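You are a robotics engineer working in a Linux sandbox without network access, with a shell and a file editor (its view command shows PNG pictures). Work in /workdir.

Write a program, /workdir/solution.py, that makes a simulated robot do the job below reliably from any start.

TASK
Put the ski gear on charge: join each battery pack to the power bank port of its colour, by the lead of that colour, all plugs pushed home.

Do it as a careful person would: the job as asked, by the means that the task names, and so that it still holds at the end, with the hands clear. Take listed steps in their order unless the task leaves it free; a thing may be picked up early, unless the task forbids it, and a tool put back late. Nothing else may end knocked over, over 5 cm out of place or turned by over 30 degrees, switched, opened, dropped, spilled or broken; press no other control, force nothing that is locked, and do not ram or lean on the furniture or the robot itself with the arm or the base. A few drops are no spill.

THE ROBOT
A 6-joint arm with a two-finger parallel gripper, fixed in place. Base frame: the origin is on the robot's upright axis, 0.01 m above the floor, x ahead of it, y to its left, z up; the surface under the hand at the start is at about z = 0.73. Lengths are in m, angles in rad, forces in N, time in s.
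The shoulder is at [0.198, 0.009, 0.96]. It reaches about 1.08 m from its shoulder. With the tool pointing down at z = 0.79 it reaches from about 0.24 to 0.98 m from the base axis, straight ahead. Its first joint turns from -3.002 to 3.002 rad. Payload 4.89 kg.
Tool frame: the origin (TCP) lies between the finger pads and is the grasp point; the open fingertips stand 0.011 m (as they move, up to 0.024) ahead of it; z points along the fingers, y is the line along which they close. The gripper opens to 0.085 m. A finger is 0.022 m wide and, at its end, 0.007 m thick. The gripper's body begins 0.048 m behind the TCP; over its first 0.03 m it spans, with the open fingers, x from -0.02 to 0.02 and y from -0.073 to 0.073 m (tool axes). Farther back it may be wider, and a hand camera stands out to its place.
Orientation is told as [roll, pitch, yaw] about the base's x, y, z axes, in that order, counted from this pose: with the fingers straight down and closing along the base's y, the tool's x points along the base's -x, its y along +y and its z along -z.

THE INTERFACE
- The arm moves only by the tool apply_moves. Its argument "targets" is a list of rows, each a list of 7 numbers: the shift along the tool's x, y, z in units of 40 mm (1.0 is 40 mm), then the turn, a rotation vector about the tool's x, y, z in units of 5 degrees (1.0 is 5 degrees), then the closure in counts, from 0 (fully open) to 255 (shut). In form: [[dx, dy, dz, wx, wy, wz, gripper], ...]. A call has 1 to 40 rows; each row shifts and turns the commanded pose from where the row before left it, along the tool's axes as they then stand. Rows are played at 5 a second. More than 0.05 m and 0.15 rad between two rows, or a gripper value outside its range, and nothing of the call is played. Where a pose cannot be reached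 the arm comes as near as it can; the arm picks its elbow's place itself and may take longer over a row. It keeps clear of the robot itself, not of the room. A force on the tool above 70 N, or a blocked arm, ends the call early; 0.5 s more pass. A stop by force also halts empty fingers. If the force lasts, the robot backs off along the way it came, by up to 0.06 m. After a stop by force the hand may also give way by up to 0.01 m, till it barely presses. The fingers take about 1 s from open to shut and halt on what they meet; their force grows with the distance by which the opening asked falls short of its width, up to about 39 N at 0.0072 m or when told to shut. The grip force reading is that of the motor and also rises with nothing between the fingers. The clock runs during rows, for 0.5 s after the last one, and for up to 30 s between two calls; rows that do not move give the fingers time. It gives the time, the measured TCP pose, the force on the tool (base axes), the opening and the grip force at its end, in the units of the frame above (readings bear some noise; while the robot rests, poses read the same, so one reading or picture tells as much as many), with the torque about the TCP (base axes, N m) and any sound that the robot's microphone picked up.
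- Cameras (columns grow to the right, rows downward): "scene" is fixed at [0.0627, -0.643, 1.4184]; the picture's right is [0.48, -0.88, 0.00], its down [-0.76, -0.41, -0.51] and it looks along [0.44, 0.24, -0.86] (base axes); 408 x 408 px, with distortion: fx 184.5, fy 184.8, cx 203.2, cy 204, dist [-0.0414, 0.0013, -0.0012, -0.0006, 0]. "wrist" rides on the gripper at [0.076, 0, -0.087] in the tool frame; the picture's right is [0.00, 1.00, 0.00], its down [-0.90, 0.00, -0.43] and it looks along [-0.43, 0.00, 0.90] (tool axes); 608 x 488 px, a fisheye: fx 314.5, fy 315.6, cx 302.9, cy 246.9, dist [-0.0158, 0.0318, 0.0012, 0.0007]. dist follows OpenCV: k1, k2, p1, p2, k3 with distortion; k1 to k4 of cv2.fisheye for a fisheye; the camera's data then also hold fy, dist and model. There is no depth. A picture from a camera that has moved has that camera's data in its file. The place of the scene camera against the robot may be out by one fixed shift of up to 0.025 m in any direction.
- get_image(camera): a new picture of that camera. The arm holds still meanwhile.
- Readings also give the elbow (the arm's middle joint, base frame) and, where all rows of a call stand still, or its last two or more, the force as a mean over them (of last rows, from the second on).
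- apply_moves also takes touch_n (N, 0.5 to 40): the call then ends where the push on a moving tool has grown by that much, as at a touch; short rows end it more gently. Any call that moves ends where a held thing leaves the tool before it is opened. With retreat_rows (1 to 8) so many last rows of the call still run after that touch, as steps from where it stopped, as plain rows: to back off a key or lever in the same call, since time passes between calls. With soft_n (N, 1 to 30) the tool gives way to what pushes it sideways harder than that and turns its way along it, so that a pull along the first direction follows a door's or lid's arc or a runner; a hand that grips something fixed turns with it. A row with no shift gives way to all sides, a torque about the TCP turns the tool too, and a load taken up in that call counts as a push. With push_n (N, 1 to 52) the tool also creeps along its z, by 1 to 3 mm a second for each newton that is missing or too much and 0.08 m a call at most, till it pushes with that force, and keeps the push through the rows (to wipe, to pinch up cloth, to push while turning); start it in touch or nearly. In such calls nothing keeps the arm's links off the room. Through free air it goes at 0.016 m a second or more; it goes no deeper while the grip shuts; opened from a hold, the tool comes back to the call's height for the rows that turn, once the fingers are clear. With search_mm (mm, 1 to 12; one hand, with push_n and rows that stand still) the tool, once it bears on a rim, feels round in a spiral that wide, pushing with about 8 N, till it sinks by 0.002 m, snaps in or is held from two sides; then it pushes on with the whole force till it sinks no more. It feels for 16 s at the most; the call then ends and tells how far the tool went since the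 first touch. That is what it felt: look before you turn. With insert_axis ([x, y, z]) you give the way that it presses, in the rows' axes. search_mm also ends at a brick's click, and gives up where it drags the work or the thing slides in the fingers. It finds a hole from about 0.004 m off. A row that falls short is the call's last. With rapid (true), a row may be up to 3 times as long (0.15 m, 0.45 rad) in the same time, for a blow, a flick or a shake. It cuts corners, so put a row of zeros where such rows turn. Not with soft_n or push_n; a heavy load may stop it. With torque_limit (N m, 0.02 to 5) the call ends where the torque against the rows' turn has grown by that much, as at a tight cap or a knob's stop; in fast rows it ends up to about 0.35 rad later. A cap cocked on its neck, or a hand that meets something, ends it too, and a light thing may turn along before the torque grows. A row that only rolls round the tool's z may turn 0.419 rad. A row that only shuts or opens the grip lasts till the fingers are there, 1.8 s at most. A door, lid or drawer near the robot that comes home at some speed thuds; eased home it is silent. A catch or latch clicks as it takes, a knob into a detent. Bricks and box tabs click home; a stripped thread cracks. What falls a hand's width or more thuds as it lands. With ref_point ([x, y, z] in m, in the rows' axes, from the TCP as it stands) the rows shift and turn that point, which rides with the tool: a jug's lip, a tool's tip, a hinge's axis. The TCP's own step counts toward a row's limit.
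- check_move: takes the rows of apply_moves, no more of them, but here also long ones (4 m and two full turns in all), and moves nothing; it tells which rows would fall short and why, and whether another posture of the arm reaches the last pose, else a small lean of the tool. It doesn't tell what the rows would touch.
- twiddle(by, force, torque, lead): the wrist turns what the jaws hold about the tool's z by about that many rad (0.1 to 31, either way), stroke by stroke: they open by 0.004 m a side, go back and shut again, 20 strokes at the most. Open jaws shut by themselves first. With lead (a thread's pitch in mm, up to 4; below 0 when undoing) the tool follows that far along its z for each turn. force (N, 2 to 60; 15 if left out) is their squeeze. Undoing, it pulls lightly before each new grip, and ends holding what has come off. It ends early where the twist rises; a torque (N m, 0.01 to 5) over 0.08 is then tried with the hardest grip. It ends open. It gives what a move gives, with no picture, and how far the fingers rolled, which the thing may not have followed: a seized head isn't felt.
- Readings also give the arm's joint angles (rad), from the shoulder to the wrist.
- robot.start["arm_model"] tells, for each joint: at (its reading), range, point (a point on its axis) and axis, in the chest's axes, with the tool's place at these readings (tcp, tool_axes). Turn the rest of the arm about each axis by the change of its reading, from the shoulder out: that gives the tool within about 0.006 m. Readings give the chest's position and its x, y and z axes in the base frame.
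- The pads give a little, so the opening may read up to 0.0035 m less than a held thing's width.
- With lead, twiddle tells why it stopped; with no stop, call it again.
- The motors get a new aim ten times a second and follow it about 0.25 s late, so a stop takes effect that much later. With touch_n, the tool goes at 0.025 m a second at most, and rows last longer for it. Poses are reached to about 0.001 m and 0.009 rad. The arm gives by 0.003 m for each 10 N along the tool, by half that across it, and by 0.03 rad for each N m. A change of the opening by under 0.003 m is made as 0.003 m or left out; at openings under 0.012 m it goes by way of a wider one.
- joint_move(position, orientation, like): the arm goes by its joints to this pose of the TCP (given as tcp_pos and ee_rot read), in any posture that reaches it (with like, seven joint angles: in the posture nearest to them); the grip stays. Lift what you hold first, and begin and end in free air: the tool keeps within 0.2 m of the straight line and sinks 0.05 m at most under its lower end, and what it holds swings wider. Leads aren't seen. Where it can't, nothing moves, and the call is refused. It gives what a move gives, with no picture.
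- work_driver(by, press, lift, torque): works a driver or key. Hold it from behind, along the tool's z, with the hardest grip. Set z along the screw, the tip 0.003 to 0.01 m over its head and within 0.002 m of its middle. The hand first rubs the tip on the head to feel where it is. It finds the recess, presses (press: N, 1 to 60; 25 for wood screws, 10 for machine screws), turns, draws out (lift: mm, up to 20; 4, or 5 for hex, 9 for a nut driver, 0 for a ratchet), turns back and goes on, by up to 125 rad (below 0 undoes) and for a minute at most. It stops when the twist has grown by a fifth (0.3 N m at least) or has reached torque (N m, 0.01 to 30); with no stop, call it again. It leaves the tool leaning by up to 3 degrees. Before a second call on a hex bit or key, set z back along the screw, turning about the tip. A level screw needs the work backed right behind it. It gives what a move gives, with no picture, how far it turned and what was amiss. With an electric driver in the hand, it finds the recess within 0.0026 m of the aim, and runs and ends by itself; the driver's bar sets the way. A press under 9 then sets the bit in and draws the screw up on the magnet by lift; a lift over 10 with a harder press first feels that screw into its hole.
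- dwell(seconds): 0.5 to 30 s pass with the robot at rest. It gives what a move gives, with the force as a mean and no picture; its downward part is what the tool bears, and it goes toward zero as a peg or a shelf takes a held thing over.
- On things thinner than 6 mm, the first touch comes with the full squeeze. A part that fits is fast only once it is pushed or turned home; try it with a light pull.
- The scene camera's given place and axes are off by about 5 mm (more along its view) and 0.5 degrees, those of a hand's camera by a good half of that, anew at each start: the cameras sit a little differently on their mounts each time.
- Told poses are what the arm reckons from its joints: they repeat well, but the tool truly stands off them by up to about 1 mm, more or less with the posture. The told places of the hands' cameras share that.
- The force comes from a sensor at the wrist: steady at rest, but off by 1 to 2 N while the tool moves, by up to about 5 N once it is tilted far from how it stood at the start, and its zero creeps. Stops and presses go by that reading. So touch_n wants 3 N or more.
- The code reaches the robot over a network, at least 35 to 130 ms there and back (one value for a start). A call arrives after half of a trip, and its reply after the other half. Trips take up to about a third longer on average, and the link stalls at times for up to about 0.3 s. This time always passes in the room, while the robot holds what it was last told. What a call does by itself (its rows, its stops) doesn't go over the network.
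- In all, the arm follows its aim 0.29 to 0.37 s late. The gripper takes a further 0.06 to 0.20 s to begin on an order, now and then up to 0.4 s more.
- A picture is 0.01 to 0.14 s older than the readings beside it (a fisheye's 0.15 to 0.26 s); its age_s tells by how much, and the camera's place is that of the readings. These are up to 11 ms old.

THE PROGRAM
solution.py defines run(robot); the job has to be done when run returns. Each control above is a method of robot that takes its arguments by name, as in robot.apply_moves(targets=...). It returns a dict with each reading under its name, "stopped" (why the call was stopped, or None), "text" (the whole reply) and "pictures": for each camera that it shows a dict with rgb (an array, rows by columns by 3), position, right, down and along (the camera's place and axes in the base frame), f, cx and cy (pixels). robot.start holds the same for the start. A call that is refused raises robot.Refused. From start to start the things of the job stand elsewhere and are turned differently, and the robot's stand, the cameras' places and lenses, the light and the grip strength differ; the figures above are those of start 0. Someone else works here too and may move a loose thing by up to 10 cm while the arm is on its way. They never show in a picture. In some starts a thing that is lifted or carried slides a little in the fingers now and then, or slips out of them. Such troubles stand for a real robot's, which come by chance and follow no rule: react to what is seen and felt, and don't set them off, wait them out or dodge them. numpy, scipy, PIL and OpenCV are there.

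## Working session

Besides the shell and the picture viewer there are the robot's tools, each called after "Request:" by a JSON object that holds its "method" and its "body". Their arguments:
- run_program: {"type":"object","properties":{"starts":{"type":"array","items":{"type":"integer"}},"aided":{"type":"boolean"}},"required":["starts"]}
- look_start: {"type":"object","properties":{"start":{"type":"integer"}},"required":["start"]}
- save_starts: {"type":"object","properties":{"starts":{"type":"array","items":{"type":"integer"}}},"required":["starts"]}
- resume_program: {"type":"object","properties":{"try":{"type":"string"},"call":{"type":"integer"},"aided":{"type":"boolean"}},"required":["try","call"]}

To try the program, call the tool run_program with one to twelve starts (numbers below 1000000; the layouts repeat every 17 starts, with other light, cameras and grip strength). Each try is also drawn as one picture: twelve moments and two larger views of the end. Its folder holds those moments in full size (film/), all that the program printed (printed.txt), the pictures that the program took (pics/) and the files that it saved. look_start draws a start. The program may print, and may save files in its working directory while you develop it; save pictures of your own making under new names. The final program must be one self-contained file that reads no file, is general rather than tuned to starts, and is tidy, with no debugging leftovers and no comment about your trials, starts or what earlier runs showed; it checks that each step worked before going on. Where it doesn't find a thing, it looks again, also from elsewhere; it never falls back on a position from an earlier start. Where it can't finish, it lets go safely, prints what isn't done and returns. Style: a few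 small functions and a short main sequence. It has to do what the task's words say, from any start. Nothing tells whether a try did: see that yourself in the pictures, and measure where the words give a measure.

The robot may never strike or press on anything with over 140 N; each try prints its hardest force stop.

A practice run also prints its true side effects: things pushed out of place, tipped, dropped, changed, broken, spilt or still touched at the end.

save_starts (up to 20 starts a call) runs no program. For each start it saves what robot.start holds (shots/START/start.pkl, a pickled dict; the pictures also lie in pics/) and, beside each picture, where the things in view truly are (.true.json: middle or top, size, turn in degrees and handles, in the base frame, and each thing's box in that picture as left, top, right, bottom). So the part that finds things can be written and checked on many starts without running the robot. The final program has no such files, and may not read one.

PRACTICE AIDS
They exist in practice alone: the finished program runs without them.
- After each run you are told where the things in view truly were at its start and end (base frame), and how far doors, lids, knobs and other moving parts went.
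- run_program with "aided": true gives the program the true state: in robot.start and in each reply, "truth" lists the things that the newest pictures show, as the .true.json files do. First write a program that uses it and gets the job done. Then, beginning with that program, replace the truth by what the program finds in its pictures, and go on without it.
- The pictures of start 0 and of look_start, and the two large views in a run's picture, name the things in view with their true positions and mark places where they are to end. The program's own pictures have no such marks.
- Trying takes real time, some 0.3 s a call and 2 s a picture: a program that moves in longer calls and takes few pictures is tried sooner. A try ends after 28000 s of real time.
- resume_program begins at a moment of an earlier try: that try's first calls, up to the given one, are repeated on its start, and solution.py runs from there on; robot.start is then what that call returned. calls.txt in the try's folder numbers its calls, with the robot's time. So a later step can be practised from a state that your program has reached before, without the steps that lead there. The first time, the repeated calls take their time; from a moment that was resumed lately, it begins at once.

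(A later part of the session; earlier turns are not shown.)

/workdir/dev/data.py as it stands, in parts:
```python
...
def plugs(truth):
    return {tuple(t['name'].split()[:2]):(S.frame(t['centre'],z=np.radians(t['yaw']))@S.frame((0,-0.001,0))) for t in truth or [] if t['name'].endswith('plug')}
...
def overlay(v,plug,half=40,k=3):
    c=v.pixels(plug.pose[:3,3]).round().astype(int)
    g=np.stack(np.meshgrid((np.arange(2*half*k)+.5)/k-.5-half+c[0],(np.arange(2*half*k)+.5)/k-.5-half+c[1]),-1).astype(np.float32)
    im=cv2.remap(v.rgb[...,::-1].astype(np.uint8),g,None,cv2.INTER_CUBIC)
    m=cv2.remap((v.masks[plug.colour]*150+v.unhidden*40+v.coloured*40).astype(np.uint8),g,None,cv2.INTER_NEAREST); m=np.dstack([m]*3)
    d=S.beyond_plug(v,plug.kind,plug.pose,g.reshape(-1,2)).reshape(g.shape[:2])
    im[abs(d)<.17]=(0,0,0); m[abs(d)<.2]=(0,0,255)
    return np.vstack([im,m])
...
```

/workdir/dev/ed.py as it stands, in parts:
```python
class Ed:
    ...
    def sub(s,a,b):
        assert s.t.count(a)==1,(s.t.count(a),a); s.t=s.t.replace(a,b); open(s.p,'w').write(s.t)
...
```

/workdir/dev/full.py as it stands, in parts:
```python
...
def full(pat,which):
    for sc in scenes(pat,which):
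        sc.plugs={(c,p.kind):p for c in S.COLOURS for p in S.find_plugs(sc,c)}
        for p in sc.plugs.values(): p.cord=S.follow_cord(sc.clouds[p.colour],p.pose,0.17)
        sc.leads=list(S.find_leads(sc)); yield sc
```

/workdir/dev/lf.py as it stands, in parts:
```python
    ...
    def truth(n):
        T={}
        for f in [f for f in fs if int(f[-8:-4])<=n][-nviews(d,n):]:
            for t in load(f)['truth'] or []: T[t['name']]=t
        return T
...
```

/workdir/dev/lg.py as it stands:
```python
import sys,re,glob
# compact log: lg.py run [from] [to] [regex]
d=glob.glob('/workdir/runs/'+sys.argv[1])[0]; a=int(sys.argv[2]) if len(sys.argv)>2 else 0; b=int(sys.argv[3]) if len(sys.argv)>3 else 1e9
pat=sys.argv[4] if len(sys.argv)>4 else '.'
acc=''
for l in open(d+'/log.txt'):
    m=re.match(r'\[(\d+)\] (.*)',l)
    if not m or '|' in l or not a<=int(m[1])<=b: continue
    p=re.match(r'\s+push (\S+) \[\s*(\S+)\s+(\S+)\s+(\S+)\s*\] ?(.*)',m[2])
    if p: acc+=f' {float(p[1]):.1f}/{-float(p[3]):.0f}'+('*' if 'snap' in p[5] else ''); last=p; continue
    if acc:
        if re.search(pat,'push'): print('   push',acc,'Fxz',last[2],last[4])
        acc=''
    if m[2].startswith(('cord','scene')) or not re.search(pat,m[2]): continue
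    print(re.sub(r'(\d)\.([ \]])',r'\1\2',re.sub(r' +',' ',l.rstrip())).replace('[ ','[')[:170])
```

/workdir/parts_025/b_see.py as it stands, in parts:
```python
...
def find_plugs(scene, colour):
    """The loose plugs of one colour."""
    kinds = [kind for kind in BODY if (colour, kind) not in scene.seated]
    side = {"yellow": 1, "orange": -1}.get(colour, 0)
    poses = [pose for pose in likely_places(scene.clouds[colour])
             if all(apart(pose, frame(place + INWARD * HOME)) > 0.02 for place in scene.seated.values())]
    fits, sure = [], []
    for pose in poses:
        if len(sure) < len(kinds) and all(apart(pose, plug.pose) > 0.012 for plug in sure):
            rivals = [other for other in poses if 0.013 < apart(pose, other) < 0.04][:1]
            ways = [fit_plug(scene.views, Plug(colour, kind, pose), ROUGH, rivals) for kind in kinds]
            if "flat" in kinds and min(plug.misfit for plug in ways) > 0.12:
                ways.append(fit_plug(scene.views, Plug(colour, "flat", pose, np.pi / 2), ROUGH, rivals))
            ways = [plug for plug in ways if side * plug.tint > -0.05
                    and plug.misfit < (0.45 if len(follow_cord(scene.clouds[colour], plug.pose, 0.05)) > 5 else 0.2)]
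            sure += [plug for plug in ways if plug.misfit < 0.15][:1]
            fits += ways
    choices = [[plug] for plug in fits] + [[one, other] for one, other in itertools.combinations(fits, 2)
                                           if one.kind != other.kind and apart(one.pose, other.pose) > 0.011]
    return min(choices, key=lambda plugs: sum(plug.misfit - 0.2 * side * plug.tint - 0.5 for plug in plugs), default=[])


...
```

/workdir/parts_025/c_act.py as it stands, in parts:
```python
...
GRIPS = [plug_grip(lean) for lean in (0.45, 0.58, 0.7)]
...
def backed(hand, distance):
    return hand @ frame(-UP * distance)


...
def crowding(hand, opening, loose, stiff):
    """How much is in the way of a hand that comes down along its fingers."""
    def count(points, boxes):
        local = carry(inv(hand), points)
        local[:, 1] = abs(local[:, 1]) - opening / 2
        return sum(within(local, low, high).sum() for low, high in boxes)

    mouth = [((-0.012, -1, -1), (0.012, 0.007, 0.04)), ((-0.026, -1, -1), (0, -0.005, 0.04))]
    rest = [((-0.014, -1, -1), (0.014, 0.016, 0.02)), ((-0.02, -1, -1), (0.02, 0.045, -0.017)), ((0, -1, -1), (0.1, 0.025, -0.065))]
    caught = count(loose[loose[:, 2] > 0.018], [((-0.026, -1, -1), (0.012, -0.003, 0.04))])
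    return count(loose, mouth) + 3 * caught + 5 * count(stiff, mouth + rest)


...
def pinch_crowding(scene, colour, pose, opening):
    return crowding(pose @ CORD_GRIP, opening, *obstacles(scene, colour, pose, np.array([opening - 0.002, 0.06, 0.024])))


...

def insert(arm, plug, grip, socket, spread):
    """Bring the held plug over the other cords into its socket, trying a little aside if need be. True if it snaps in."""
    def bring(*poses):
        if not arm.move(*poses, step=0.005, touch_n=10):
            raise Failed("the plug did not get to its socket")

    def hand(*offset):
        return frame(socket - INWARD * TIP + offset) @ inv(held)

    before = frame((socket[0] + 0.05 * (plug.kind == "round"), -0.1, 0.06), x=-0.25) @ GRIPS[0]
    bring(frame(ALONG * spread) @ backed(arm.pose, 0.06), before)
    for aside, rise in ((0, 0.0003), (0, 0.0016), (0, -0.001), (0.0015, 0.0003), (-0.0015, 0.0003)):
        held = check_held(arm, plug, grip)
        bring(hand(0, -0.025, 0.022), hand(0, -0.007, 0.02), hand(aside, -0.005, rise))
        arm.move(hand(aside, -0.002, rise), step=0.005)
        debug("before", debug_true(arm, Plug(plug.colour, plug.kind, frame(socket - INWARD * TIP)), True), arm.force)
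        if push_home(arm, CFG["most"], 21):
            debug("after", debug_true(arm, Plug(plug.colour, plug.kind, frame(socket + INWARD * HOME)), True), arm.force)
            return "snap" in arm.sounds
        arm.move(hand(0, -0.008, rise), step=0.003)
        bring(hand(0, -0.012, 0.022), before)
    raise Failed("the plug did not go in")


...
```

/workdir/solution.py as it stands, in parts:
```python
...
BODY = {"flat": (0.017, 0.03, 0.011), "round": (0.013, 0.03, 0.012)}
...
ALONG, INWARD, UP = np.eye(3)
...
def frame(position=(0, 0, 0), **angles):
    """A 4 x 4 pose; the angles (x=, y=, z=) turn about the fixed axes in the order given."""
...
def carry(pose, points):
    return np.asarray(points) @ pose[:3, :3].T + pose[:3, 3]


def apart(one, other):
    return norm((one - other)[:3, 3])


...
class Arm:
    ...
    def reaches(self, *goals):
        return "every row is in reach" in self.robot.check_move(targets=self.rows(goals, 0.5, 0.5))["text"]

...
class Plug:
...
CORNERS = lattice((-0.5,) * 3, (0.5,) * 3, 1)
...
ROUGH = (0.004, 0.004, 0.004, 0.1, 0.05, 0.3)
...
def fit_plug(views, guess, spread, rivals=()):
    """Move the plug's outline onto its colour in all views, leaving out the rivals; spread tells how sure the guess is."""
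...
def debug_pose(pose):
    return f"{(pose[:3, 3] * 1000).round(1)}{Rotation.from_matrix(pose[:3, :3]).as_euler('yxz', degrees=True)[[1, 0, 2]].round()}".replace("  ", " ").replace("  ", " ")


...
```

```bash
cd /workdir/dev && python lg.py 025_start0 160 350 'astray|shift|route|down|bottom|FAILED|pinched|bend yellow' | cut -c1-200; python top.py 3 1 '025_start0:44,166,205,242,348,649'
```

```text
[166] bend yellow 4.355 51.21
[166] astray 10 [('red', 135, '[-98.3 -61 0 ][0 0 31]', -134), ('yellow', 788, '[-6.6 -97.1 0 ][0 0 -10]', -54)]
[166] shift red lead -134 135
[166] route 0 [-15 -202.8 5.2][0 0 -73] flat
[170] down [0.39 0.21 -4.27] False [-0.28 0.58 1.2 ]
[171] bottom [-0.28 -0.02 -0.78] [-0.19 0.05 2.5 ]
[173] pinched 0.0025 [-16.65 -203.82 26.13]
[205] bend yellow 4.842 56.24
[205] astray 10 [('yellow', 0, '[-15.9 -76.5 0 ][0 0 -31]', -34)]
[205] shift yellow lead -34 0
[205] route 0 [-106.3 -217.3 3.7][0 0 50] flat
[209] down [-0.02 -0.47 -5.55] False [0.34 1.87 3.3 ]
[210] bottom [-1.56 0.12 -4.79] [1.82 -1.45 13.7 ]
[214] FAILED the fingers shut on nothing
[242] bend yellow 3.998 59.34
[242] astray 10 [('yellow', 430, '[-16.2 -77.4 0 ][0 0 -29]', -34)]
[242] shift yellow lead -34 430
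[242] route 0 [-108 -212.1 3.6][0 0 28] flat
[246] down [-0.17 -0.34 -5.49] True [-0.39 0.09 1 ]
[247] bottom [-0.29 -0.19 -5.38] [0.45 -2.47 11.2 ]
[251] FAILED the fingers shut on nothing
[279] bend yellow 4.353 57.66
[279] astray 10 [('yellow', 460, '[-15.3 -76.3 0 ][0 0 -29]', -34)]
[279] shift yellow lead -34 460
[279] route 0 [-107.4 -212.1 3.4][0 0 30] flat
[283] down [-0.09 0.41 -5.66] False [0.11 0.49 3.2 ]
[284] bottom [-0.5 0.57 -5.52] [2.64 -4.93 15.5 ]
[288] FAILED the fingers shut on nothing
[316] bend yellow 4.384 57.89
[316] astray 10 [('yellow', 490, '[-14.7 -75.1 0 ][0 0 -29]', -34)]
[316] shift yellow lead -34 490
[316] route 0 [-105.8 -211.5 3.6][0 0 31] flat
[320] down [-0.64 -0.22 -10.98] True [-0.13 0.75 0.6 ]
[320] FAILED something is under the fingers
[348] bend yellow 4.635 58.52
[348] astray 10 []
```

View /workdir/dev/a.png

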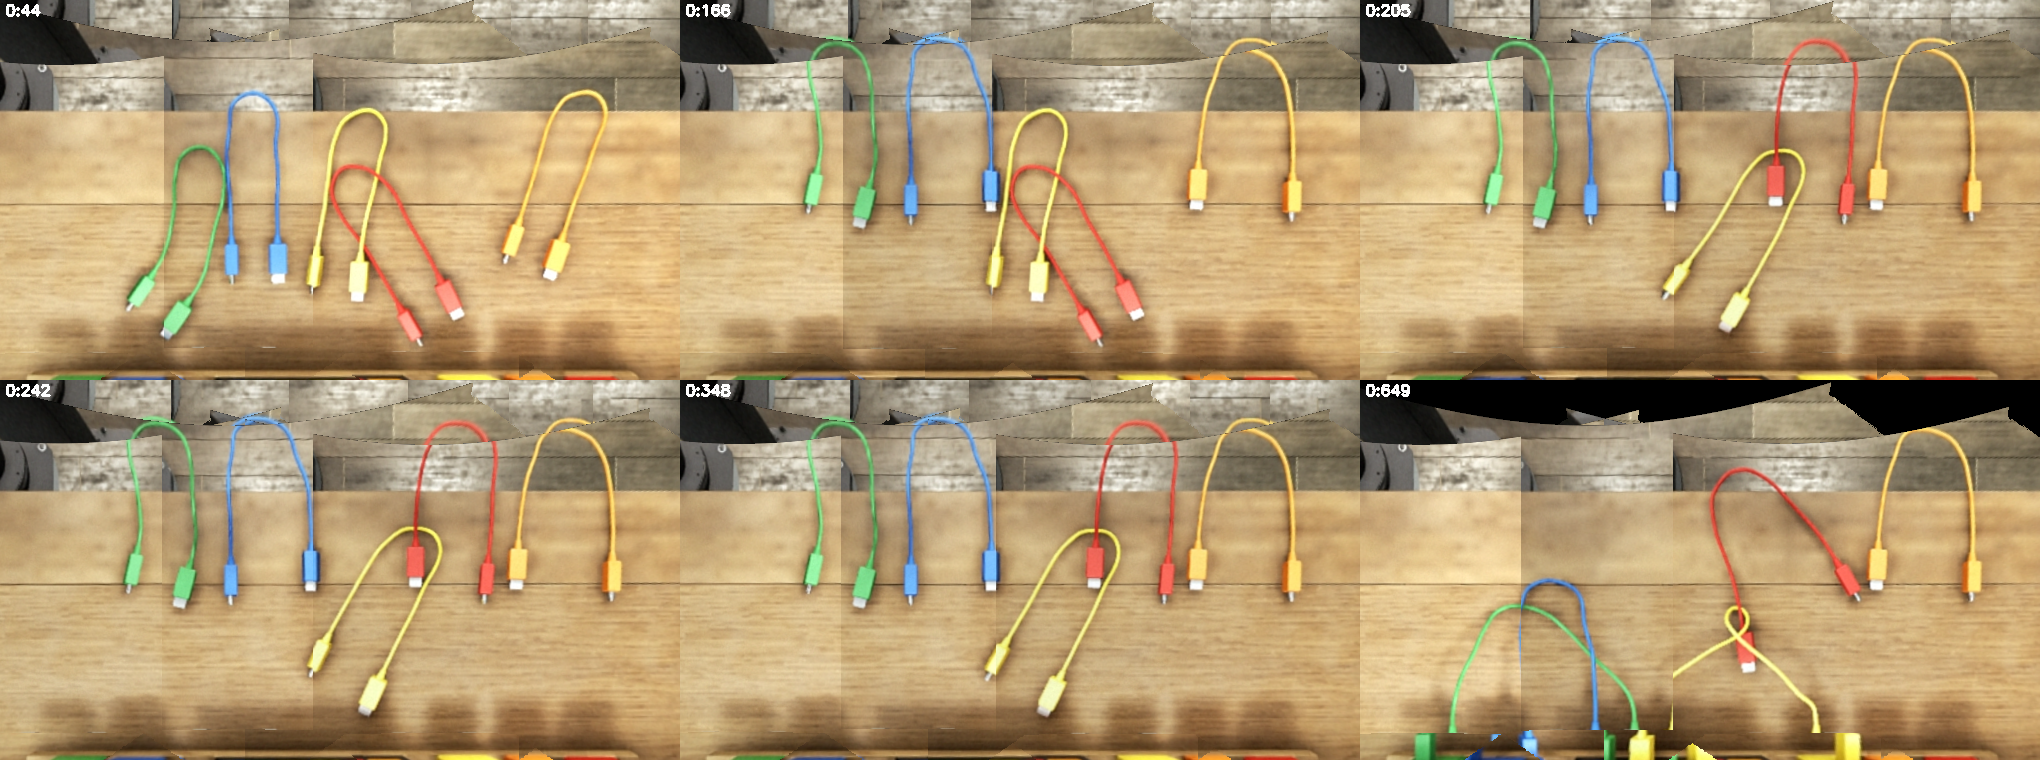

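```bash
cd /workdir/dev && grep -E '^\[(205|242|316)\] cord' ../runs/025_start0/log.txt; grep -E '^\[(319|356|393|425)\] cord' ../runs/025_start10/log.txt; python lg.py 025_start10 40 460 'astray|shift|route|bottom|FAILED|pinched' | cut -c1-200; python top.py 3 1 '025_start10:46,167,205,243,319,393,457,732,932'
```

```text
[205] cord [235, 153, 93, 55, 40, 30, 20, 10, 6, 51, 148, 92, 110, 136, 163, 177, 202, 225, 247, 216, 136, 81]
[242] cord [80, 70, 63, 77, 121, 186, 178, 216, 194, 118, 101, 463, 342, 254, 157, 90, 60, 21, 11, 11, 54, 123]
[316] cord [80, 70, 60, 59, 85, 146, 190, 201, 225, 186, 139, 516, 411, 293, 209, 136, 79, 41, 39, 49, 100, 190]
[319] cord [832, 983, 1037, 993, 855, 633, 430, 170, 73, 12, 20, 80, 70, 60, 50, 40, 30, 20, 10, 0, 10, 32]
[356] cord [80, 70, 60, 50, 40, 30, 20, 10, 0, 23, 110, 773, 992, 1157, 1236, 1090, 971, 687, 325, 184, 46, 20]
[393] cord [80, 70, 60, 50, 40, 30, 20, 10, 1, 43, 159, 503, 655, 816, 830, 824, 733, 662, 445, 224, 120, 21]
[425] cord [80, 70, 60, 50, 40, 30, 20, 10, 4, 26, 138, 549, 739, 819, 821, 790, 748, 568, 384, 156, 82, 20]
[46] astray 10 [('red', 453, '[-105.7 -70.9 0 ][0 0 -25]', -84), ('orange', 130, '[-224.1 -80.9 0 ][0 0 35]', -240), ('yellow', 2, '[-3 -65 0][0 0 -7]', -34), ('green', 2
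[46] shift yellow lead -34 2
[46] route 0 [-19.8 -229.2 4.1][0 0 -74] round
[51] bottom [0.5 0.88 -1.26] [-0.25 0.26 4.4 ]
[54] pinched 0.0025 [-21.98 -228.96 25.48]
[86] astray 10 [('red', 785, '[-105.7 -71 0 ][0 0 -25]', 170), ('orange', 463, '[-224.1 -80.9 0 ][0 0 35]', -240), ('yellow', 460, '[-155.6 -137.7 0 ][0 0 21]', 170), ('g
[86] shift blue lead 65 4
[86] route 0 [79.6 -253.5 2.9][0 0 67] round
[91] bottom [0.05 -0.71 -2.78] [2.87 -1.92 5.1 ]
[95] pinched 0.0025 [82.02 -253.93 25.78]
[127] astray 10 [('red', 372, '[-105.6 -70.8 0 ][0 0 -25]', 150), ('orange', 130, '[-224.1 -80.8 0 ][0 0 35]', -240), ('green', 22, '[236.5 -46.4 0 ][0 0 -9]', 170), ('bl
[127] shift green lead 170 22
[127] route 0 [209.5 -209.7 4.3][0 0 90] round
[132] bottom [-0.69 0.01 -1.24] [-0.79 -0.35 3 ]
[135] pinched 0.0025 [210.98 -209.72 25.58]
[167] astray 10 [('red', 815, '[-105.6 -70.9 0 ][0 0 -25]', -119), ('orange', 463, '[-224.1 -80.8 0 ][0 0 34]', -240), ('yellow', 1016, '[-155.6 -137.6 0 ][0 0 29]', -134
[167] shift orange lead -240 463
[167] route 0 [-133.1 -221.2 8.7][0 0 -62] flat
[172] bottom [-0.08 -0.61 -0.43] [-0.27 0.67 -0.3 ]
[173] pinched 0.0028 [-134.67 -222.41 28.88]
[205] astray 10 [('red', 407, '[-115.1 -72 0 ][0 0 -38]', -134), ('blue', 34, '[75.1 -173.1 0 ][0 0 -5]', 65)]
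[205] shift blue lead 65 34
[205] route 0 [67.7 -338.1 -15.2][0 0 -72] flat
[210] bottom [-0.86 -0.04 -0.15] [-0.19 0.55 -0.2 ]
[211] pinched 0.0025 [66.56 -338.45 5.08]
[243] astray 10 [('red', 408, '[-115.3 -72.1 0 ][0 0 -38]', -134), ('blue', 64, '[58.9 -200.3 0 ][0 0 8]', 65)]
[243] shift blue lead 65 64
[243] route 0 [95.9 -343.8 25.4][0 0 -56] round
[248] bottom [-0.39 -0.44 -0.11] [0.22 0.57 0.2 ]
[249] pinched 0.0025 [94.81 -345.08 45.68]
[281] astray 10 [('red', 406, '[-115.1 -71.7 0 ][0 0 -38]', -134), ('blue', 94, '[60.6 -199.5 0 ][0 0 -6]', 65)]
[281] shift blue lead 65 94
[281] route 0 [42.8 -349.4 29.8][0 0 74] flat
[286] bottom [-0.35 -0.45 0.12] [0.51 -0.51 0.1 ]
[287] pinched 0.002 [44.4 -349.41 49.68]
[319] astray 10 [('red', 405, '[-115.2 -71.8 0 ][0 0 -38]', -134)]
[319] shift red lead -134 405
[319] route 0 [-220.9 -197.9 3 ][0 0 26] flat
[324] bottom [-0.72 0.17 -7.01] [0.91 -2.03 13.3 ]
[328] FAILED the fingers shut on nothing
[356] astray 10 [('red', 435, '[-113.8 -70.3 0 ][0 0 -37]', -134)]
[356] shift red lead -134 435
[356] route 0 [-217.2 -197.4 2.8][0 0 31] flat
[361] bottom [-0.72 0.78 -7.36] [-1.3 -1.88 14.9 ]
[365] FAILED the fingers shut on nothing
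[393] astray 10 [('red', 74, '[-110.9 -66.6 0 ][0 0 -36]', -134)]
[393] shift red lead -134 74
[393] route 0 [-211.5 -196.3 2.8][0 0 33] flat
[397] FAILED something is under the fingers
[425] astray 10 [('red', 108, '[-110.9 -66.8 0 ][0 0 -36]', -129), ('yellow', 1065, '[-173.9 -176.1 0 ][0 0 40]', -149)]
[425] shift red lead -129 108
[425] route 0 [-211.4 -196.6 3 ][0 0 34] flat
[429] FAILED something is under the fingers
[457] astray 10 []
```

View /workdir/dev/a.png

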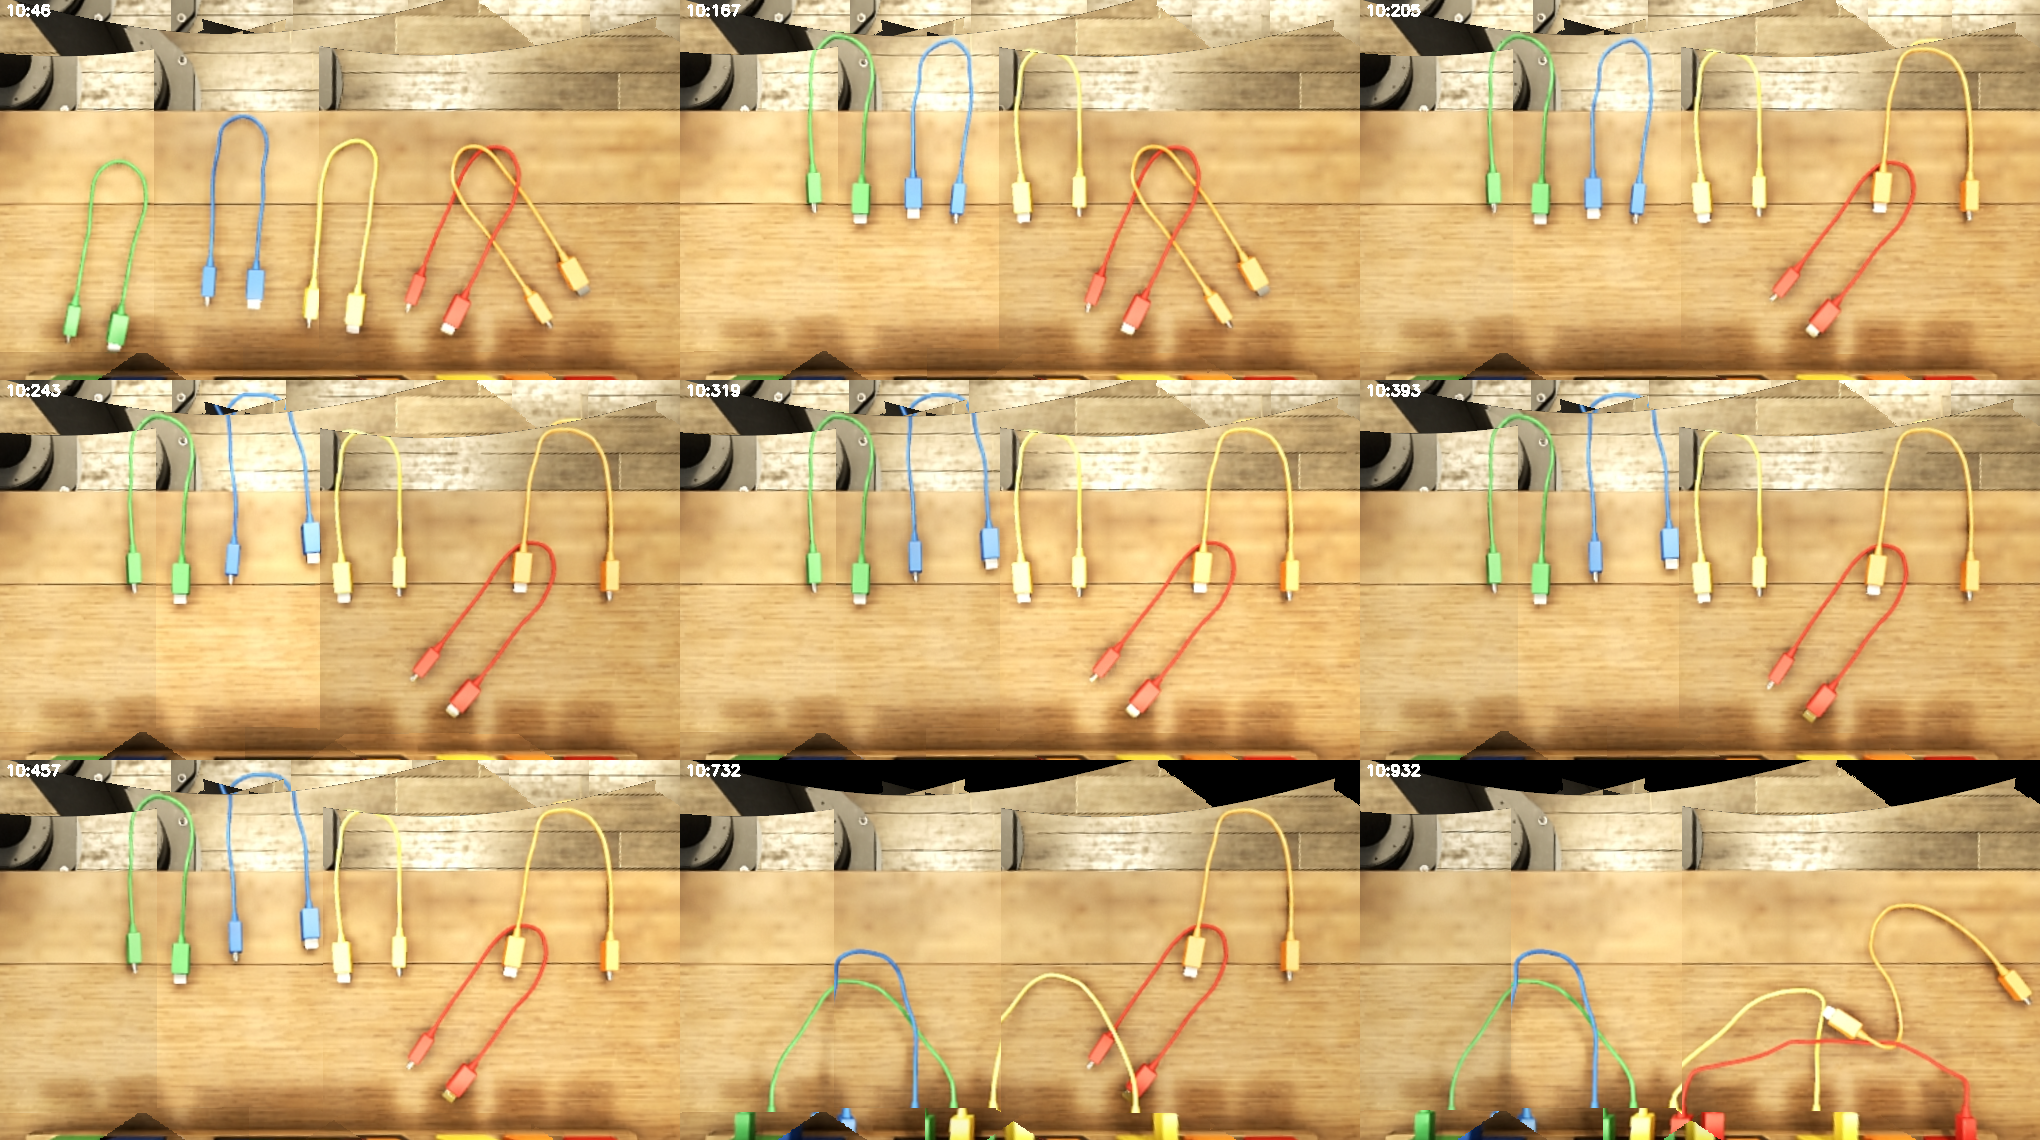

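```bash
cd /workdir/dev && grep -E '^\[(32[0-8]|39[5-8]|42[7-9])\]' ../runs/025_start10/log.txt | cut -c1-220; cat full.py; cat > t1.py <<'E'
from full import *
import solution as S
from solution import *
for run,n,pos,h in (('025_start10',319,(-220.9,-197.9,3),26),('025_start10',393,(-211.5,-196.3,2.8),33),('025_start0',205,(-106.3,-217.3,3.7),50),('025_start0',242,(-108,-212.1,3.6),28),('025_start0',316,(-105.8,-211.5,3.6),31)):
    for r in full(run,[n]):
        sc=r[-1] if isinstance(r,tuple) else r
        sc=[x for x in r if hasattr(x,'plugs')][0] if isinstance(r,tuple) else r
        p=frame(np.array(pos)/1000,z=np.radians(h))
        for k,pl in sc.plugs.items():
            if apart(pl.pose,p)<0.06: print(run,n,k,debug_pose(inv(p)@pl.pose), (carry(inv(p)@pl.pose,CORNERS*BODY[pl.kind])*1000).round()[1::2].tolist())
E
python t1.py 2>&1 | grep -v bend
```

```text
[321] |apply_moves 7  t 699.4 [0.7312, -0.3104, 0.8754] F [2.0, -0.8, 0.2] w 0.0207 0
[322] |apply_moves 15 {'touch_n': 8} t 703.1 [0.7352, -0.313, 0.8169] F [1.6, -0.3, 0.8] w 0.0207 0.1
[323] |apply_moves 15 {'touch_n': 5} t 706.4 [0.7367, -0.3173, 0.7636] F [1.8, -0.6, 1.4] w 0.0207 0.1 stopped in row 14: the force on the tool changed by as much as was asked; the commanded po
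[323] down [-0.18 -0.54 -7.16] True [-1.64  0.95  1.4 ]
[324] |apply_moves 7  t 708.5 [0.7376, -0.3173, 0.7635] F [0.3, 1.5, 14.1] w 0.0213 0.8
[324] bottom [-0.72  0.17 -7.01] [ 0.91 -2.03 13.3 ]
[325] |apply_moves 4  t 710 [0.7377, -0.3174, 0.7636] F [0.3, 0.7, 10.8] w 0.0213 0.5
[326] |apply_moves 4  t 711.5 [0.7372, -0.3169, 0.7636] F [1.7, -0.8, 6.1] w 0.0213 0.7
[327] |apply_moves 4  t 712.9 [0.7373, -0.3171, 0.7636] F [1.7, -0.3, 4.4] w 0.0207 0.3
[328] |apply_moves 3  t 714.6 [0.737, -0.3171, 0.7618] F [1.6, -1.0, 1.5] w 0 25.2
[328] FAILED the fingers shut on nothing
[395] |apply_moves 9  t 819.5 [0.7225, -0.3152, 0.8764] F [1.6, -0.5, 0.1] w 0.0207 0.1
[396] |apply_moves 16 {'touch_n': 8} t 823.4 [0.7233, -0.3162, 0.8162] F [1.9, -0.5, 1.1] w 0.0207 0.1
[397] |apply_moves 15 {'touch_n': 5} t 826.4 [0.7282, -0.321, 0.7694] F [2.2, -0.7, 1.1] w 0.0207 0.1 stopped in row 13: the force on the tool changed by as much as was asked; the commanded po
[397] down [ -1.14  -0.15 -13.18] True [-2.01  1.13  1.1 ]
[397] FAILED something is under the fingers
[398] |apply_moves 3  t 827.9 [0.7282, -0.321, 0.7694] F [1.7, -0.7, 0.5] w 0.028 0
[427] |apply_moves 9  t 870.8 [0.7223, -0.3148, 0.8768] F [2.3, -0.6, 0.8] w 0.0207 0.1
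[428] |apply_moves 16 {'touch_n': 8} t 874.6 [0.7237, -0.3172, 0.8153] F [1.8, -0.6, 0.7] w 0.0207 0
[429] |apply_moves 15 {'touch_n': 5} t 877.7 [0.7279, -0.3206, 0.7691] F [1.4, -0.2, 0.9] w 0.0207 0.1 stopped in row 12: the force on the tool changed by as much as was asked; the commanded po
[429] down [ -0.84  -0.07 -12.62] True [-1.33  0.48  0.9 ]
[429] FAILED something is under the fingers
from data import *
S._STATE['quiet']=True
def full(pat,which):
    for sc in scenes(pat,which):
        sc.plugs={(c,p.kind):p for c in S.COLOURS for p in S.find_plugs(sc,c)}
        for p in sc.plugs.values(): p.cord=S.follow_cord(sc.clouds[p.colour],p.pose,0.17)
        sc.leads=list(S.find_leads(sc)); yield sc
025_start10 319 ('orange', 'flat') [34. 0.6 2.7][ 2. -2. -31.] [[19.0, -8.0, 7.0], [33.0, -17.0, 8.0], [34.0, 18.0, 9.0], [49.0, 9.0, 9.0]]
025_start10 393 ('orange', 'flat') [31.4 -0.9 2.6][ 1. 1. -42.] [[15.0, -7.0, 8.0], [28.0, -18.0, 8.0], [35.0, 16.0, 9.0], [48.0, 5.0, 8.0]]
025_start0 205 ('red', 'flat') [35. 2.7 2.3][ 1. 1. -51.] [[18.0, -0.0, 8.0], [29.0, -14.0, 7.0], [41.0, 19.0, 8.0], [52.0, 5.0, 8.0]]
025_start0 242 ('red', 'flat') [31.4 10.9 2.2][ 1. -1. -28.] [[17.0, 2.0, 7.0], [32.0, -6.0, 8.0], [31.0, 28.0, 8.0], [46.0, 20.0, 8.0]]
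025_start0 316 ('red', 'flat') [29.9 10.3 2.4][ 0. -1. -32.] [[15.0, 2.0, 8.0], [29.0, -7.0, 8.0], [31.0, 28.0, 8.0], [45.0, 19.0, 8.0]]
```

```bash
cd /workdir/dev && cat data.py; ls; cat > t1.py <<'E'
from full import *
from solution import *
for sc in full('025_start10',[46,86,127,167,425]):
    print('--')
    for k,p in sc.plugs.items():
        if k[0] in('yellow','orange','blue'): print(k,debug_pose(p.pose),round(p.misfit,2),round(p.tint,2),len(p.cord))
E
python t1.py 2>&1 | grep -v bend
```

```text
import sys; sys.path.insert(0,'/workdir')
import glob,pickle,cv2,numpy as np, itertools
import solution as S
def runs(pat='00[69]*'):
    for d in sorted(glob.glob('/workdir/runs/'+pat)):
        try: rack,sockets,mount=pickle.load(open(d+'/rack.pkl','rb'))[:3]
        except Exception: continue
        yield d,rack,sockets,mount,sorted(glob.glob(d+'/v*.pkl'))
def load(f): return pickle.load(open(f,'rb'))
def plugs(truth):
    return {tuple(t['name'].split()[:2]):(S.frame(t['centre'],z=np.radians(t['yaw']))@S.frame((0,-0.001,0))) for t in truth or [] if t['name'].endswith('plug')}
PAL={'blue':(255,80,0),'green':(0,200,0),'yellow':(0,255,255),'orange':(0,140,255),'red':(0,0,220)}
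def overlay(v,plug,half=40,k=3):
    c=v.pixels(plug.pose[:3,3]).round().astype(int)
    g=np.stack(np.meshgrid((np.arange(2*half*k)+.5)/k-.5-half+c[0],(np.arange(2*half*k)+.5)/k-.5-half+c[1]),-1).astype(np.float32)
    im=cv2.remap(v.rgb[...,::-1].astype(np.uint8),g,None,cv2.INTER_CUBIC)
    m=cv2.remap((v.masks[plug.colour]*150+v.unhidden*40+v.coloured*40).astype(np.uint8),g,None,cv2.INTER_NEAREST); m=np.dstack([m]*3)
    d=S.beyond_plug(v,plug.kind,plug.pose,g.reshape(-1,2)).reshape(g.shape[:2])
    im[abs(d)<.17]=(0,0,0); m[abs(d)<.2]=(0,0,255)
    return np.vstack([im,m])
import re
def tool(r,rack):
    rd=r['reading']; return np.linalg.inv(rack)@S.frame(rd['tcp_pos'],x=rd['ee_rot'][0],y=rd['ee_rot'][1],z=rd['ee_rot'][2])@S.frame(y=np.pi)
def true_pose(t,rack): return np.linalg.inv(rack)@S.frame(t['centre'],x=np.radians(t['tilt']-90),z=np.radians(t['yaw']))@S.frame((0,-0.001,0))
def tagged(pat,tag):
    """pictures whose call number carries the tag in the log; with nearest true plug"""
    for d,rack,sockets,mount,fs in runs(pat):
        for l in open(d+'/log.txt'):
            m=re.match(r'\[(\d+)\] '+tag+' ',l)
            if not m: continue
            r=load(f'{d}/v{int(m[1]):04d}.pkl'); T=tool(r,rack); c=S.carry(T,(0,0,.075 if tag=='hover' else .02))
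            ts=[t for t in r['truth'] or [] if t['name'].endswith('plug') and 'tilt' in t and 'yaw' in t]
            if not ts: continue
            t=min(ts,key=lambda t:np.linalg.norm(true_pose(t,rack)[:3,3]-c))
            yield d.split('/')[-1]+':'+m[1],S.View(r['pic'],rack,mount),T,S.Plug(*t['name'].split()[:2],true_pose(t,rack))
class Sc: pass
def scenes(pat,which=None):
    for d,rack,sockets,mount,fs in runs(pat):
        ss=sorted(glob.glob(d+'/s[0-9]*.pkl'))
        for i,s in enumerate(ss):
            n=int(s[-8:-4])
            if which is not None and i not in which and i-len(ss) not in which and n not in which: continue
            rs=[load(f) for f in [f for f in fs if int(f[-8:-4])<=n][-nviews(d,n):]]
            sc=Sc(); sc.views=[S.View(r['pic'],rack,mount) for r in rs]; sc.seated=load(s); sc.clouds=S.carve(sc.views); sc.sockets=sockets
            sc.truth={tuple(t['name'].split()[:2]):true_pose(t,rack) for r in rs for t in r['truth'] or [] if t['name'].endswith('plug') and 'tilt' in t and 'yaw' in t}
            sc.name=d.split('/')[-1]+':'+str(n)
            yield sc

def nviews(d,n):
    g=glob.glob(f'{d}/n{n:04d}_*'); return int(g[0].split('_')[-1]) if g else 7
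a.png
b.png
ba0.py
base.py
cache.py
cam.py
col.pkl
col.py
colfit.py
colplot.py
colstat.py
cov.py
cr.py
crop.py
data.py
e.py
ed.py
fp.py
full.py
grid.py
hs.py
hv.py
ih.py
lay.py
lf.py
lg.py
m_scene0.png
m_scene1.png
m_wrist0.png
m_wrist1.png
masks.py
meas.py
miss.py
mont.py
ov.py
pl.py
scenes.py
sec.py
shape.py
show.py
sm.py
st.py
sv.py
t.py
t1.py
top.py
tp.py
tr.py
--
('orange', 'flat') [-241.5 -97.5 5.2][-0. -4. 29.] 0.1 -0.21 33
('orange', 'round') [-206.6 -64.4 6. ][-1. 5. 33.] 0.11 -0.3 33
('yellow', 'round') [ 19.7 -67.8 5.8][-1. -0. -7.] 0.07 0.29 33
('yellow', 'flat') [-25.8 -62.1 5.3][-0. 1. -7.] 0.09 0.27 33
('blue', 'round') [ 75.6 -86. 6.2][-2. -3. -4.] 0.09 0.0 33
('blue', 'flat') [121.3 -89.7 5.4][-7. 3. -4.] 0.15 0.0 6
--
('orange', 'flat') [-241.5 -97.6 5.2][ 0. -4. 29.] 0.1 -0.13 33
('orange', 'round') [-206.7 -64.3 5.9][-1. 5. 33.] 0.11 -0.23 33
('yellow', 'round') [ -69.6 -178.  6.5][ 2. -0. -0.] 0.08 0.18 33
('yellow', 'flat') [-241.6 -97.3 5.4][-2. -4. 29.] 0.12 0.05 33
('blue', 'round') [ 75.6 -85.8 5.9][-1. -3. -4.] 0.09 0.0 33
('blue', 'flat') [121.3 -89.5 5.3][-6. 2. -3.] 0.14 0.0 13
--
('orange', 'flat') [-241.6 -97.2 5. ][ 0. -3. 29.] 0.11 -0.12 33
('orange', 'round') [-206.6 -64.4 5.9][-1. 8. 34.] 0.09 -0.28 33
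('yellow', 'round') [ -69.6 -178.2 6.3][ 1. -2. -0.] 0.07 0.21 33
('yellow', 'flat') [ -13.2 -172.4 5.7][ 1. -2. 5.] 0.08 0.24 33
('blue', 'flat') [ 97.1 -175.6 5.6][-1. 2. 0.] 0.1 0.0 33
('blue', 'round') [ 52.8 -170.4 5.7][-1. -1. -5.] 0.12 0.0 33
--
('orange', 'flat') [-241.5 -97.3 5. ][-1. -4. 28.] 0.1 -0.15 33
('orange', 'round') [-206.6 -64.4 6. ][-0. 6. 33.] 0.1 -0.24 33
('yellow', 'round') [ -69.6 -178.1 6.6][ 1. -3. -1.] 0.07 0.16 33
('yellow', 'flat') [-241.6 -97.  5.3][-4. -3. 28.] 0.12 0.03 10
('blue', 'round') [ 97. -176.2 6.6][-0. -6. 0.] 0.12 0.0 33
('blue', 'flat') [ 52.7 -170.6 5.5][-5. 1. -5.] 0.11 0.0 33
--
('orange', 'round') [-278. -174.6 5.9][-0. 0. -1.] 0.1 -0.17 33
('orange', 'flat') [-183.9 -179.6 5.5][ 1. 2. -10.] 0.14 -0.22 33
('yellow', 'flat') [ -69.7 -177.9 6. ][-0. -4. 1.] 0.2 0.13 33
('yellow', 'round') [-278.1 -174.3 6. ][-3. 1. 0.] 0.12 0.02 6
('blue', 'flat') [ 20.7 -205.2 5.8][-1. -5. 3.] 0.09 0.0 33
('blue', 'round') [ 95. -192.1 6.1][-1. 0. 1.] 0.12 0.0 33
```

```bash
cd /workdir/dev && cat > t1.py <<'E'
from full import *
from solution import *
ims=[]
for sc in full('025_start10',[86,425]):
    print('--')
    for k,t in sc.truth.items():
        if k[0] in('yellow','orange','blue'):
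            for col in ([k[0]] if k[0]=='blue' else ['yellow','orange']):
                fs=[fit_plug(sc.views,Plug(col,kind,t),ROUGH) for kind in BODY]
                print(k,'as',col,[(round(f.misfit,2),round(f.tint,2)) for f in fs])
            v=min(sc.views,key=lambda v:apart(v.pose,t))
            ims.append(overlay(v,fit_plug(sc.views,Plug(*k,t),ROUGH),26,3))
cv2.imwrite('a.png',np.vstack([np.hstack(ims[:6]),np.hstack(ims[6:])]))
E
python t1.py 2>&1 | grep -v bend | sed 's/np.float..//g'
```

```text
--
('orange', 'flat') as yellow [((0.12), (0.05)), ((0.1), (0.05))]
('orange', 'flat') as orange [((0.1), (-0.13)), ((0.18), (-0.08))]
('orange', 'round') as yellow [((0.33), (-0.0)), ((0.16), (-0.0))]
('orange', 'round') as orange [((0.24), (-0.19)), ((0.11), (-0.23))]
('yellow', 'flat') as yellow [((0.23), (0.26)), ((0.4), (0.26))]
('yellow', 'flat') as orange [((0.23), (0.14)), ((0.36), (0.15))]
('yellow', 'round') as yellow [((0.31), (0.14)), ((0.23), (0.16))]
('yellow', 'round') as orange [((0.34), (0.1)), ((0.2), (0.12))]
('blue', 'flat') as blue [((0.13), (0.0)), ((0.09), (0.0))]
('blue', 'round') as blue [((0.31), (0.0)), ((0.16), (0.0))]
--
('orange', 'flat') as yellow [((0.17), (-0.03)), ((0.13), (-0.02))]
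('orange', 'flat') as orange [((0.22), (-0.2)), ((0.31), (-0.17))]
('orange', 'round') as yellow [((0.36), (0.02)), ((0.2), (0.02))]
('orange', 'round') as orange [((0.34), (-0.14)), ((0.23), (-0.16))]
('yellow', 'flat') as yellow [((0.19), (0.15)), ((0.3), (0.15))]
('yellow', 'flat') as orange [((0.15), (0.07)), ((0.23), (0.08))]
('yellow', 'round') as yellow [((0.31), (0.12)), ((0.19), (0.14))]
('yellow', 'round') as orange [((0.3), (0.06)), ((0.16), (0.07))]
('blue', 'flat') as blue [((0.09), (0.0)), ((0.11), (0.0))]
('blue', 'round') as blue [((0.28), (0.0)), ((0.12), (0.0))]
```

View /workdir/dev/a.png

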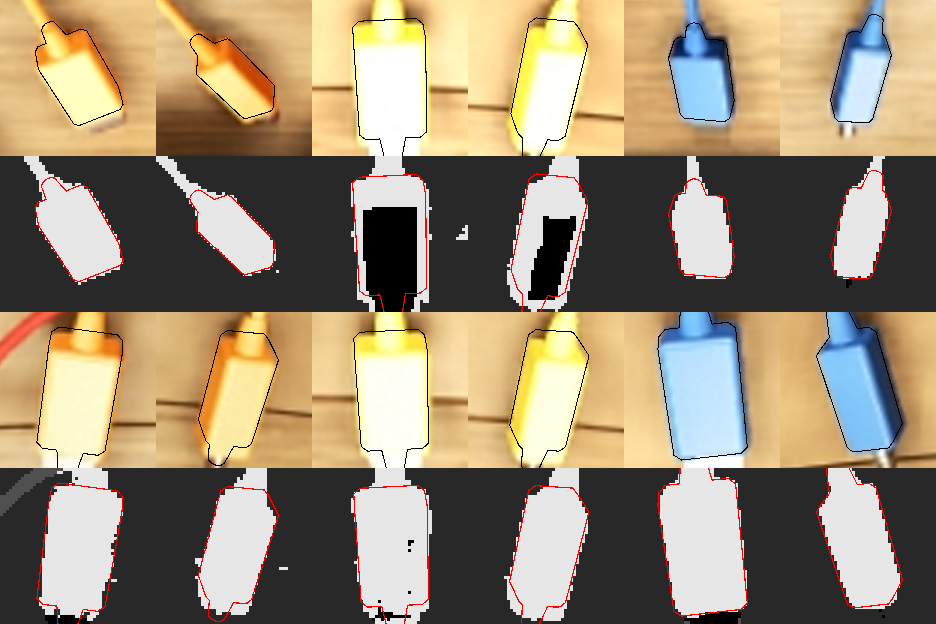

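```bash
cd /workdir/dev && cat ed.py && cat > e.py <<'E'
from ed import *
b=Ed('/workdir/parts/b_see.py')
b.sub('''sure += [plug for plug in ways if plug.misfit < 0.15][:1]''','''sure += [plug for plug in ways if plug.misfit < 0.15 and side * plug.tint >= 0.12 * abs(side)][:1]''')
b.sub('''sum(plug.misfit - 0.2 * side * plug.tint - 0.5 for plug in plugs), default=[])''','''sum(plug.misfit + 0.07 * plug.roll - 0.3 * side * plug.tint - 0.5 for plug in plugs), default=[])''')
c=Ed('/workdir/parts/c_act.py')
c.sub('''    caught = count(''','''    taper = count(loose[loose[:, 2] < 0.013], [((-0.012, 0.005, 0), (0.012, 0.013, 0.018))])
    caught = count(''')
c.sub('''count(loose, mouth) + 3 * caught''','''count(loose, mouth) + taper + 3 * caught''')
c.sub('''    before = frame((socket[0] + 0.05 * (plug.kind == "round"), -0.1, 0.06), x=-0.25) @ GRIPS[0]
    bring(frame(ALONG * spread) @ backed(arm.pose, 0.06), before)
''','''    lifted, before = way_up(arm, plug, socket, spread)
    bring(lifted, before)
''')
c.sub('''def insert(''','''def way_up(arm, plug, socket, spread):
    """The hand's poses from the table to before a socket. A round plug swings out to the right, as far as the arm can."""
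    lifted, before = backed(arm.pose, 0.06), frame((socket[0], -0.1, 0.06), x=-0.25) @ GRIPS[0]
    wide = frame(ALONG * 0.05 * (plug.kind == "round")) @ before
    ways = [(frame(ALONG * spread) @ lifted, wide), (wide, wide), (before, before)]
    return next((way for way in ways if arm.reaches(*way)), (lifted, before))


def insert(''')
E
python e.py; cd .. && sh build.sh; cd dev; cat > t1.py <<'E'
from full import *
from solution import *
for run,ns,col in (('025_start10',[319,393],'red'),('025_start0',[205,242,316],'yellow')):
    for sc in full(run,ns):
        lead=[l for l in sc.leads if l.colour==col][0]
        for op in (0.02,0.014):
            print(sc.name,op,[[int(pinch_crowding(sc,col,p,op)) for p in pl.cord[22:]] for pl in lead.plugs])
E
python t1.py | grep -v bend
```

```text
class Ed:
    def __init__(s,p): s.p='/workdir/'+p; s.t=open(s.p).read()
    def sub(s,a,b):
        assert s.t.count(a)==1,(s.t.count(a),a); s.t=s.t.replace(a,b); open(s.p,'w').write(s.t)
    def span(s,a,b,new): i=s.t.index(a); s.sub(s.t[i:s.t.index(b,i) if b else None],new)
025_start10:319 0.02 [[752, 913, 977, 943, 815, 603, 410, 160, 73, 2, 0], [0, 0, 0, 0, 0, 0, 0, 0, 0, 0, 12]]
025_start10:319 0.014 [[512, 620, 691, 666, 554, 374, 218, 61, 17, 2, 0], [0, 0, 0, 0, 0, 0, 0, 0, 1, 1, 0]]
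025_start10:393 0.02 [[0, 0, 0, 0, 0, 0, 0, 0, 1, 33, 139], [423, 585, 756, 780, 784, 703, 642, 435, 224, 110, 1]]
025_start10:393 0.014 [[0, 0, 0, 0, 0, 0, 0, 0, 0, 1, 46], [252, 358, 493, 530, 570, 458, 387, 244, 83, 32, 0]]
025_start0:205 0.02 [[155, 83, 33, 5, 0, 0, 0, 0, 6, 41, 128], [12, 40, 76, 113, 137, 172, 205, 237, 216, 126, 61]]
025_start0:205 0.014 [[50, 20, 0, 0, 1, 4, 1, 3, 6, 29, 107], [0, 0, 20, 42, 78, 116, 136, 145, 145, 71, 30]]
025_start0:242 0.02 [[0, 0, 3, 27, 81, 156, 158, 206, 194, 108, 81], [383, 272, 194, 107, 50, 30, 1, 1, 11, 44, 103]]
025_start0:242 0.014 [[0, 0, 0, 6, 54, 123, 124, 136, 139, 59, 34], [221, 151, 72, 19, 0, 1, 0, 3, 7, 32, 83]]
025_start0:316 0.02 [[0, 0, 0, 9, 45, 116, 170, 191, 225, 176, 119], [436, 341, 233, 159, 96, 49, 21, 29, 49, 90, 170]]
025_start0:316 0.014 [[0, 0, 0, 0, 24, 88, 134, 139, 145, 120, 66], [262, 181, 115, 59, 14, 0, 1, 8, 24, 72, 135]]Traceback (most recent call last):
  File "/workdir/dev/e.py", line 2, in <module>
    b=Ed('/workdir/parts/b_see.py')
  File "/workdir/dev/ed.py", line 3, in __init__
    def __init__(s,p): s.p='/workdir/'+p; s.t=open(s.p).read()
                                              ~~~~^^^^^
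FileNotFoundError: [Errno 2] No such file or directory: '/workdir//workdir/parts/b_see.py'
```

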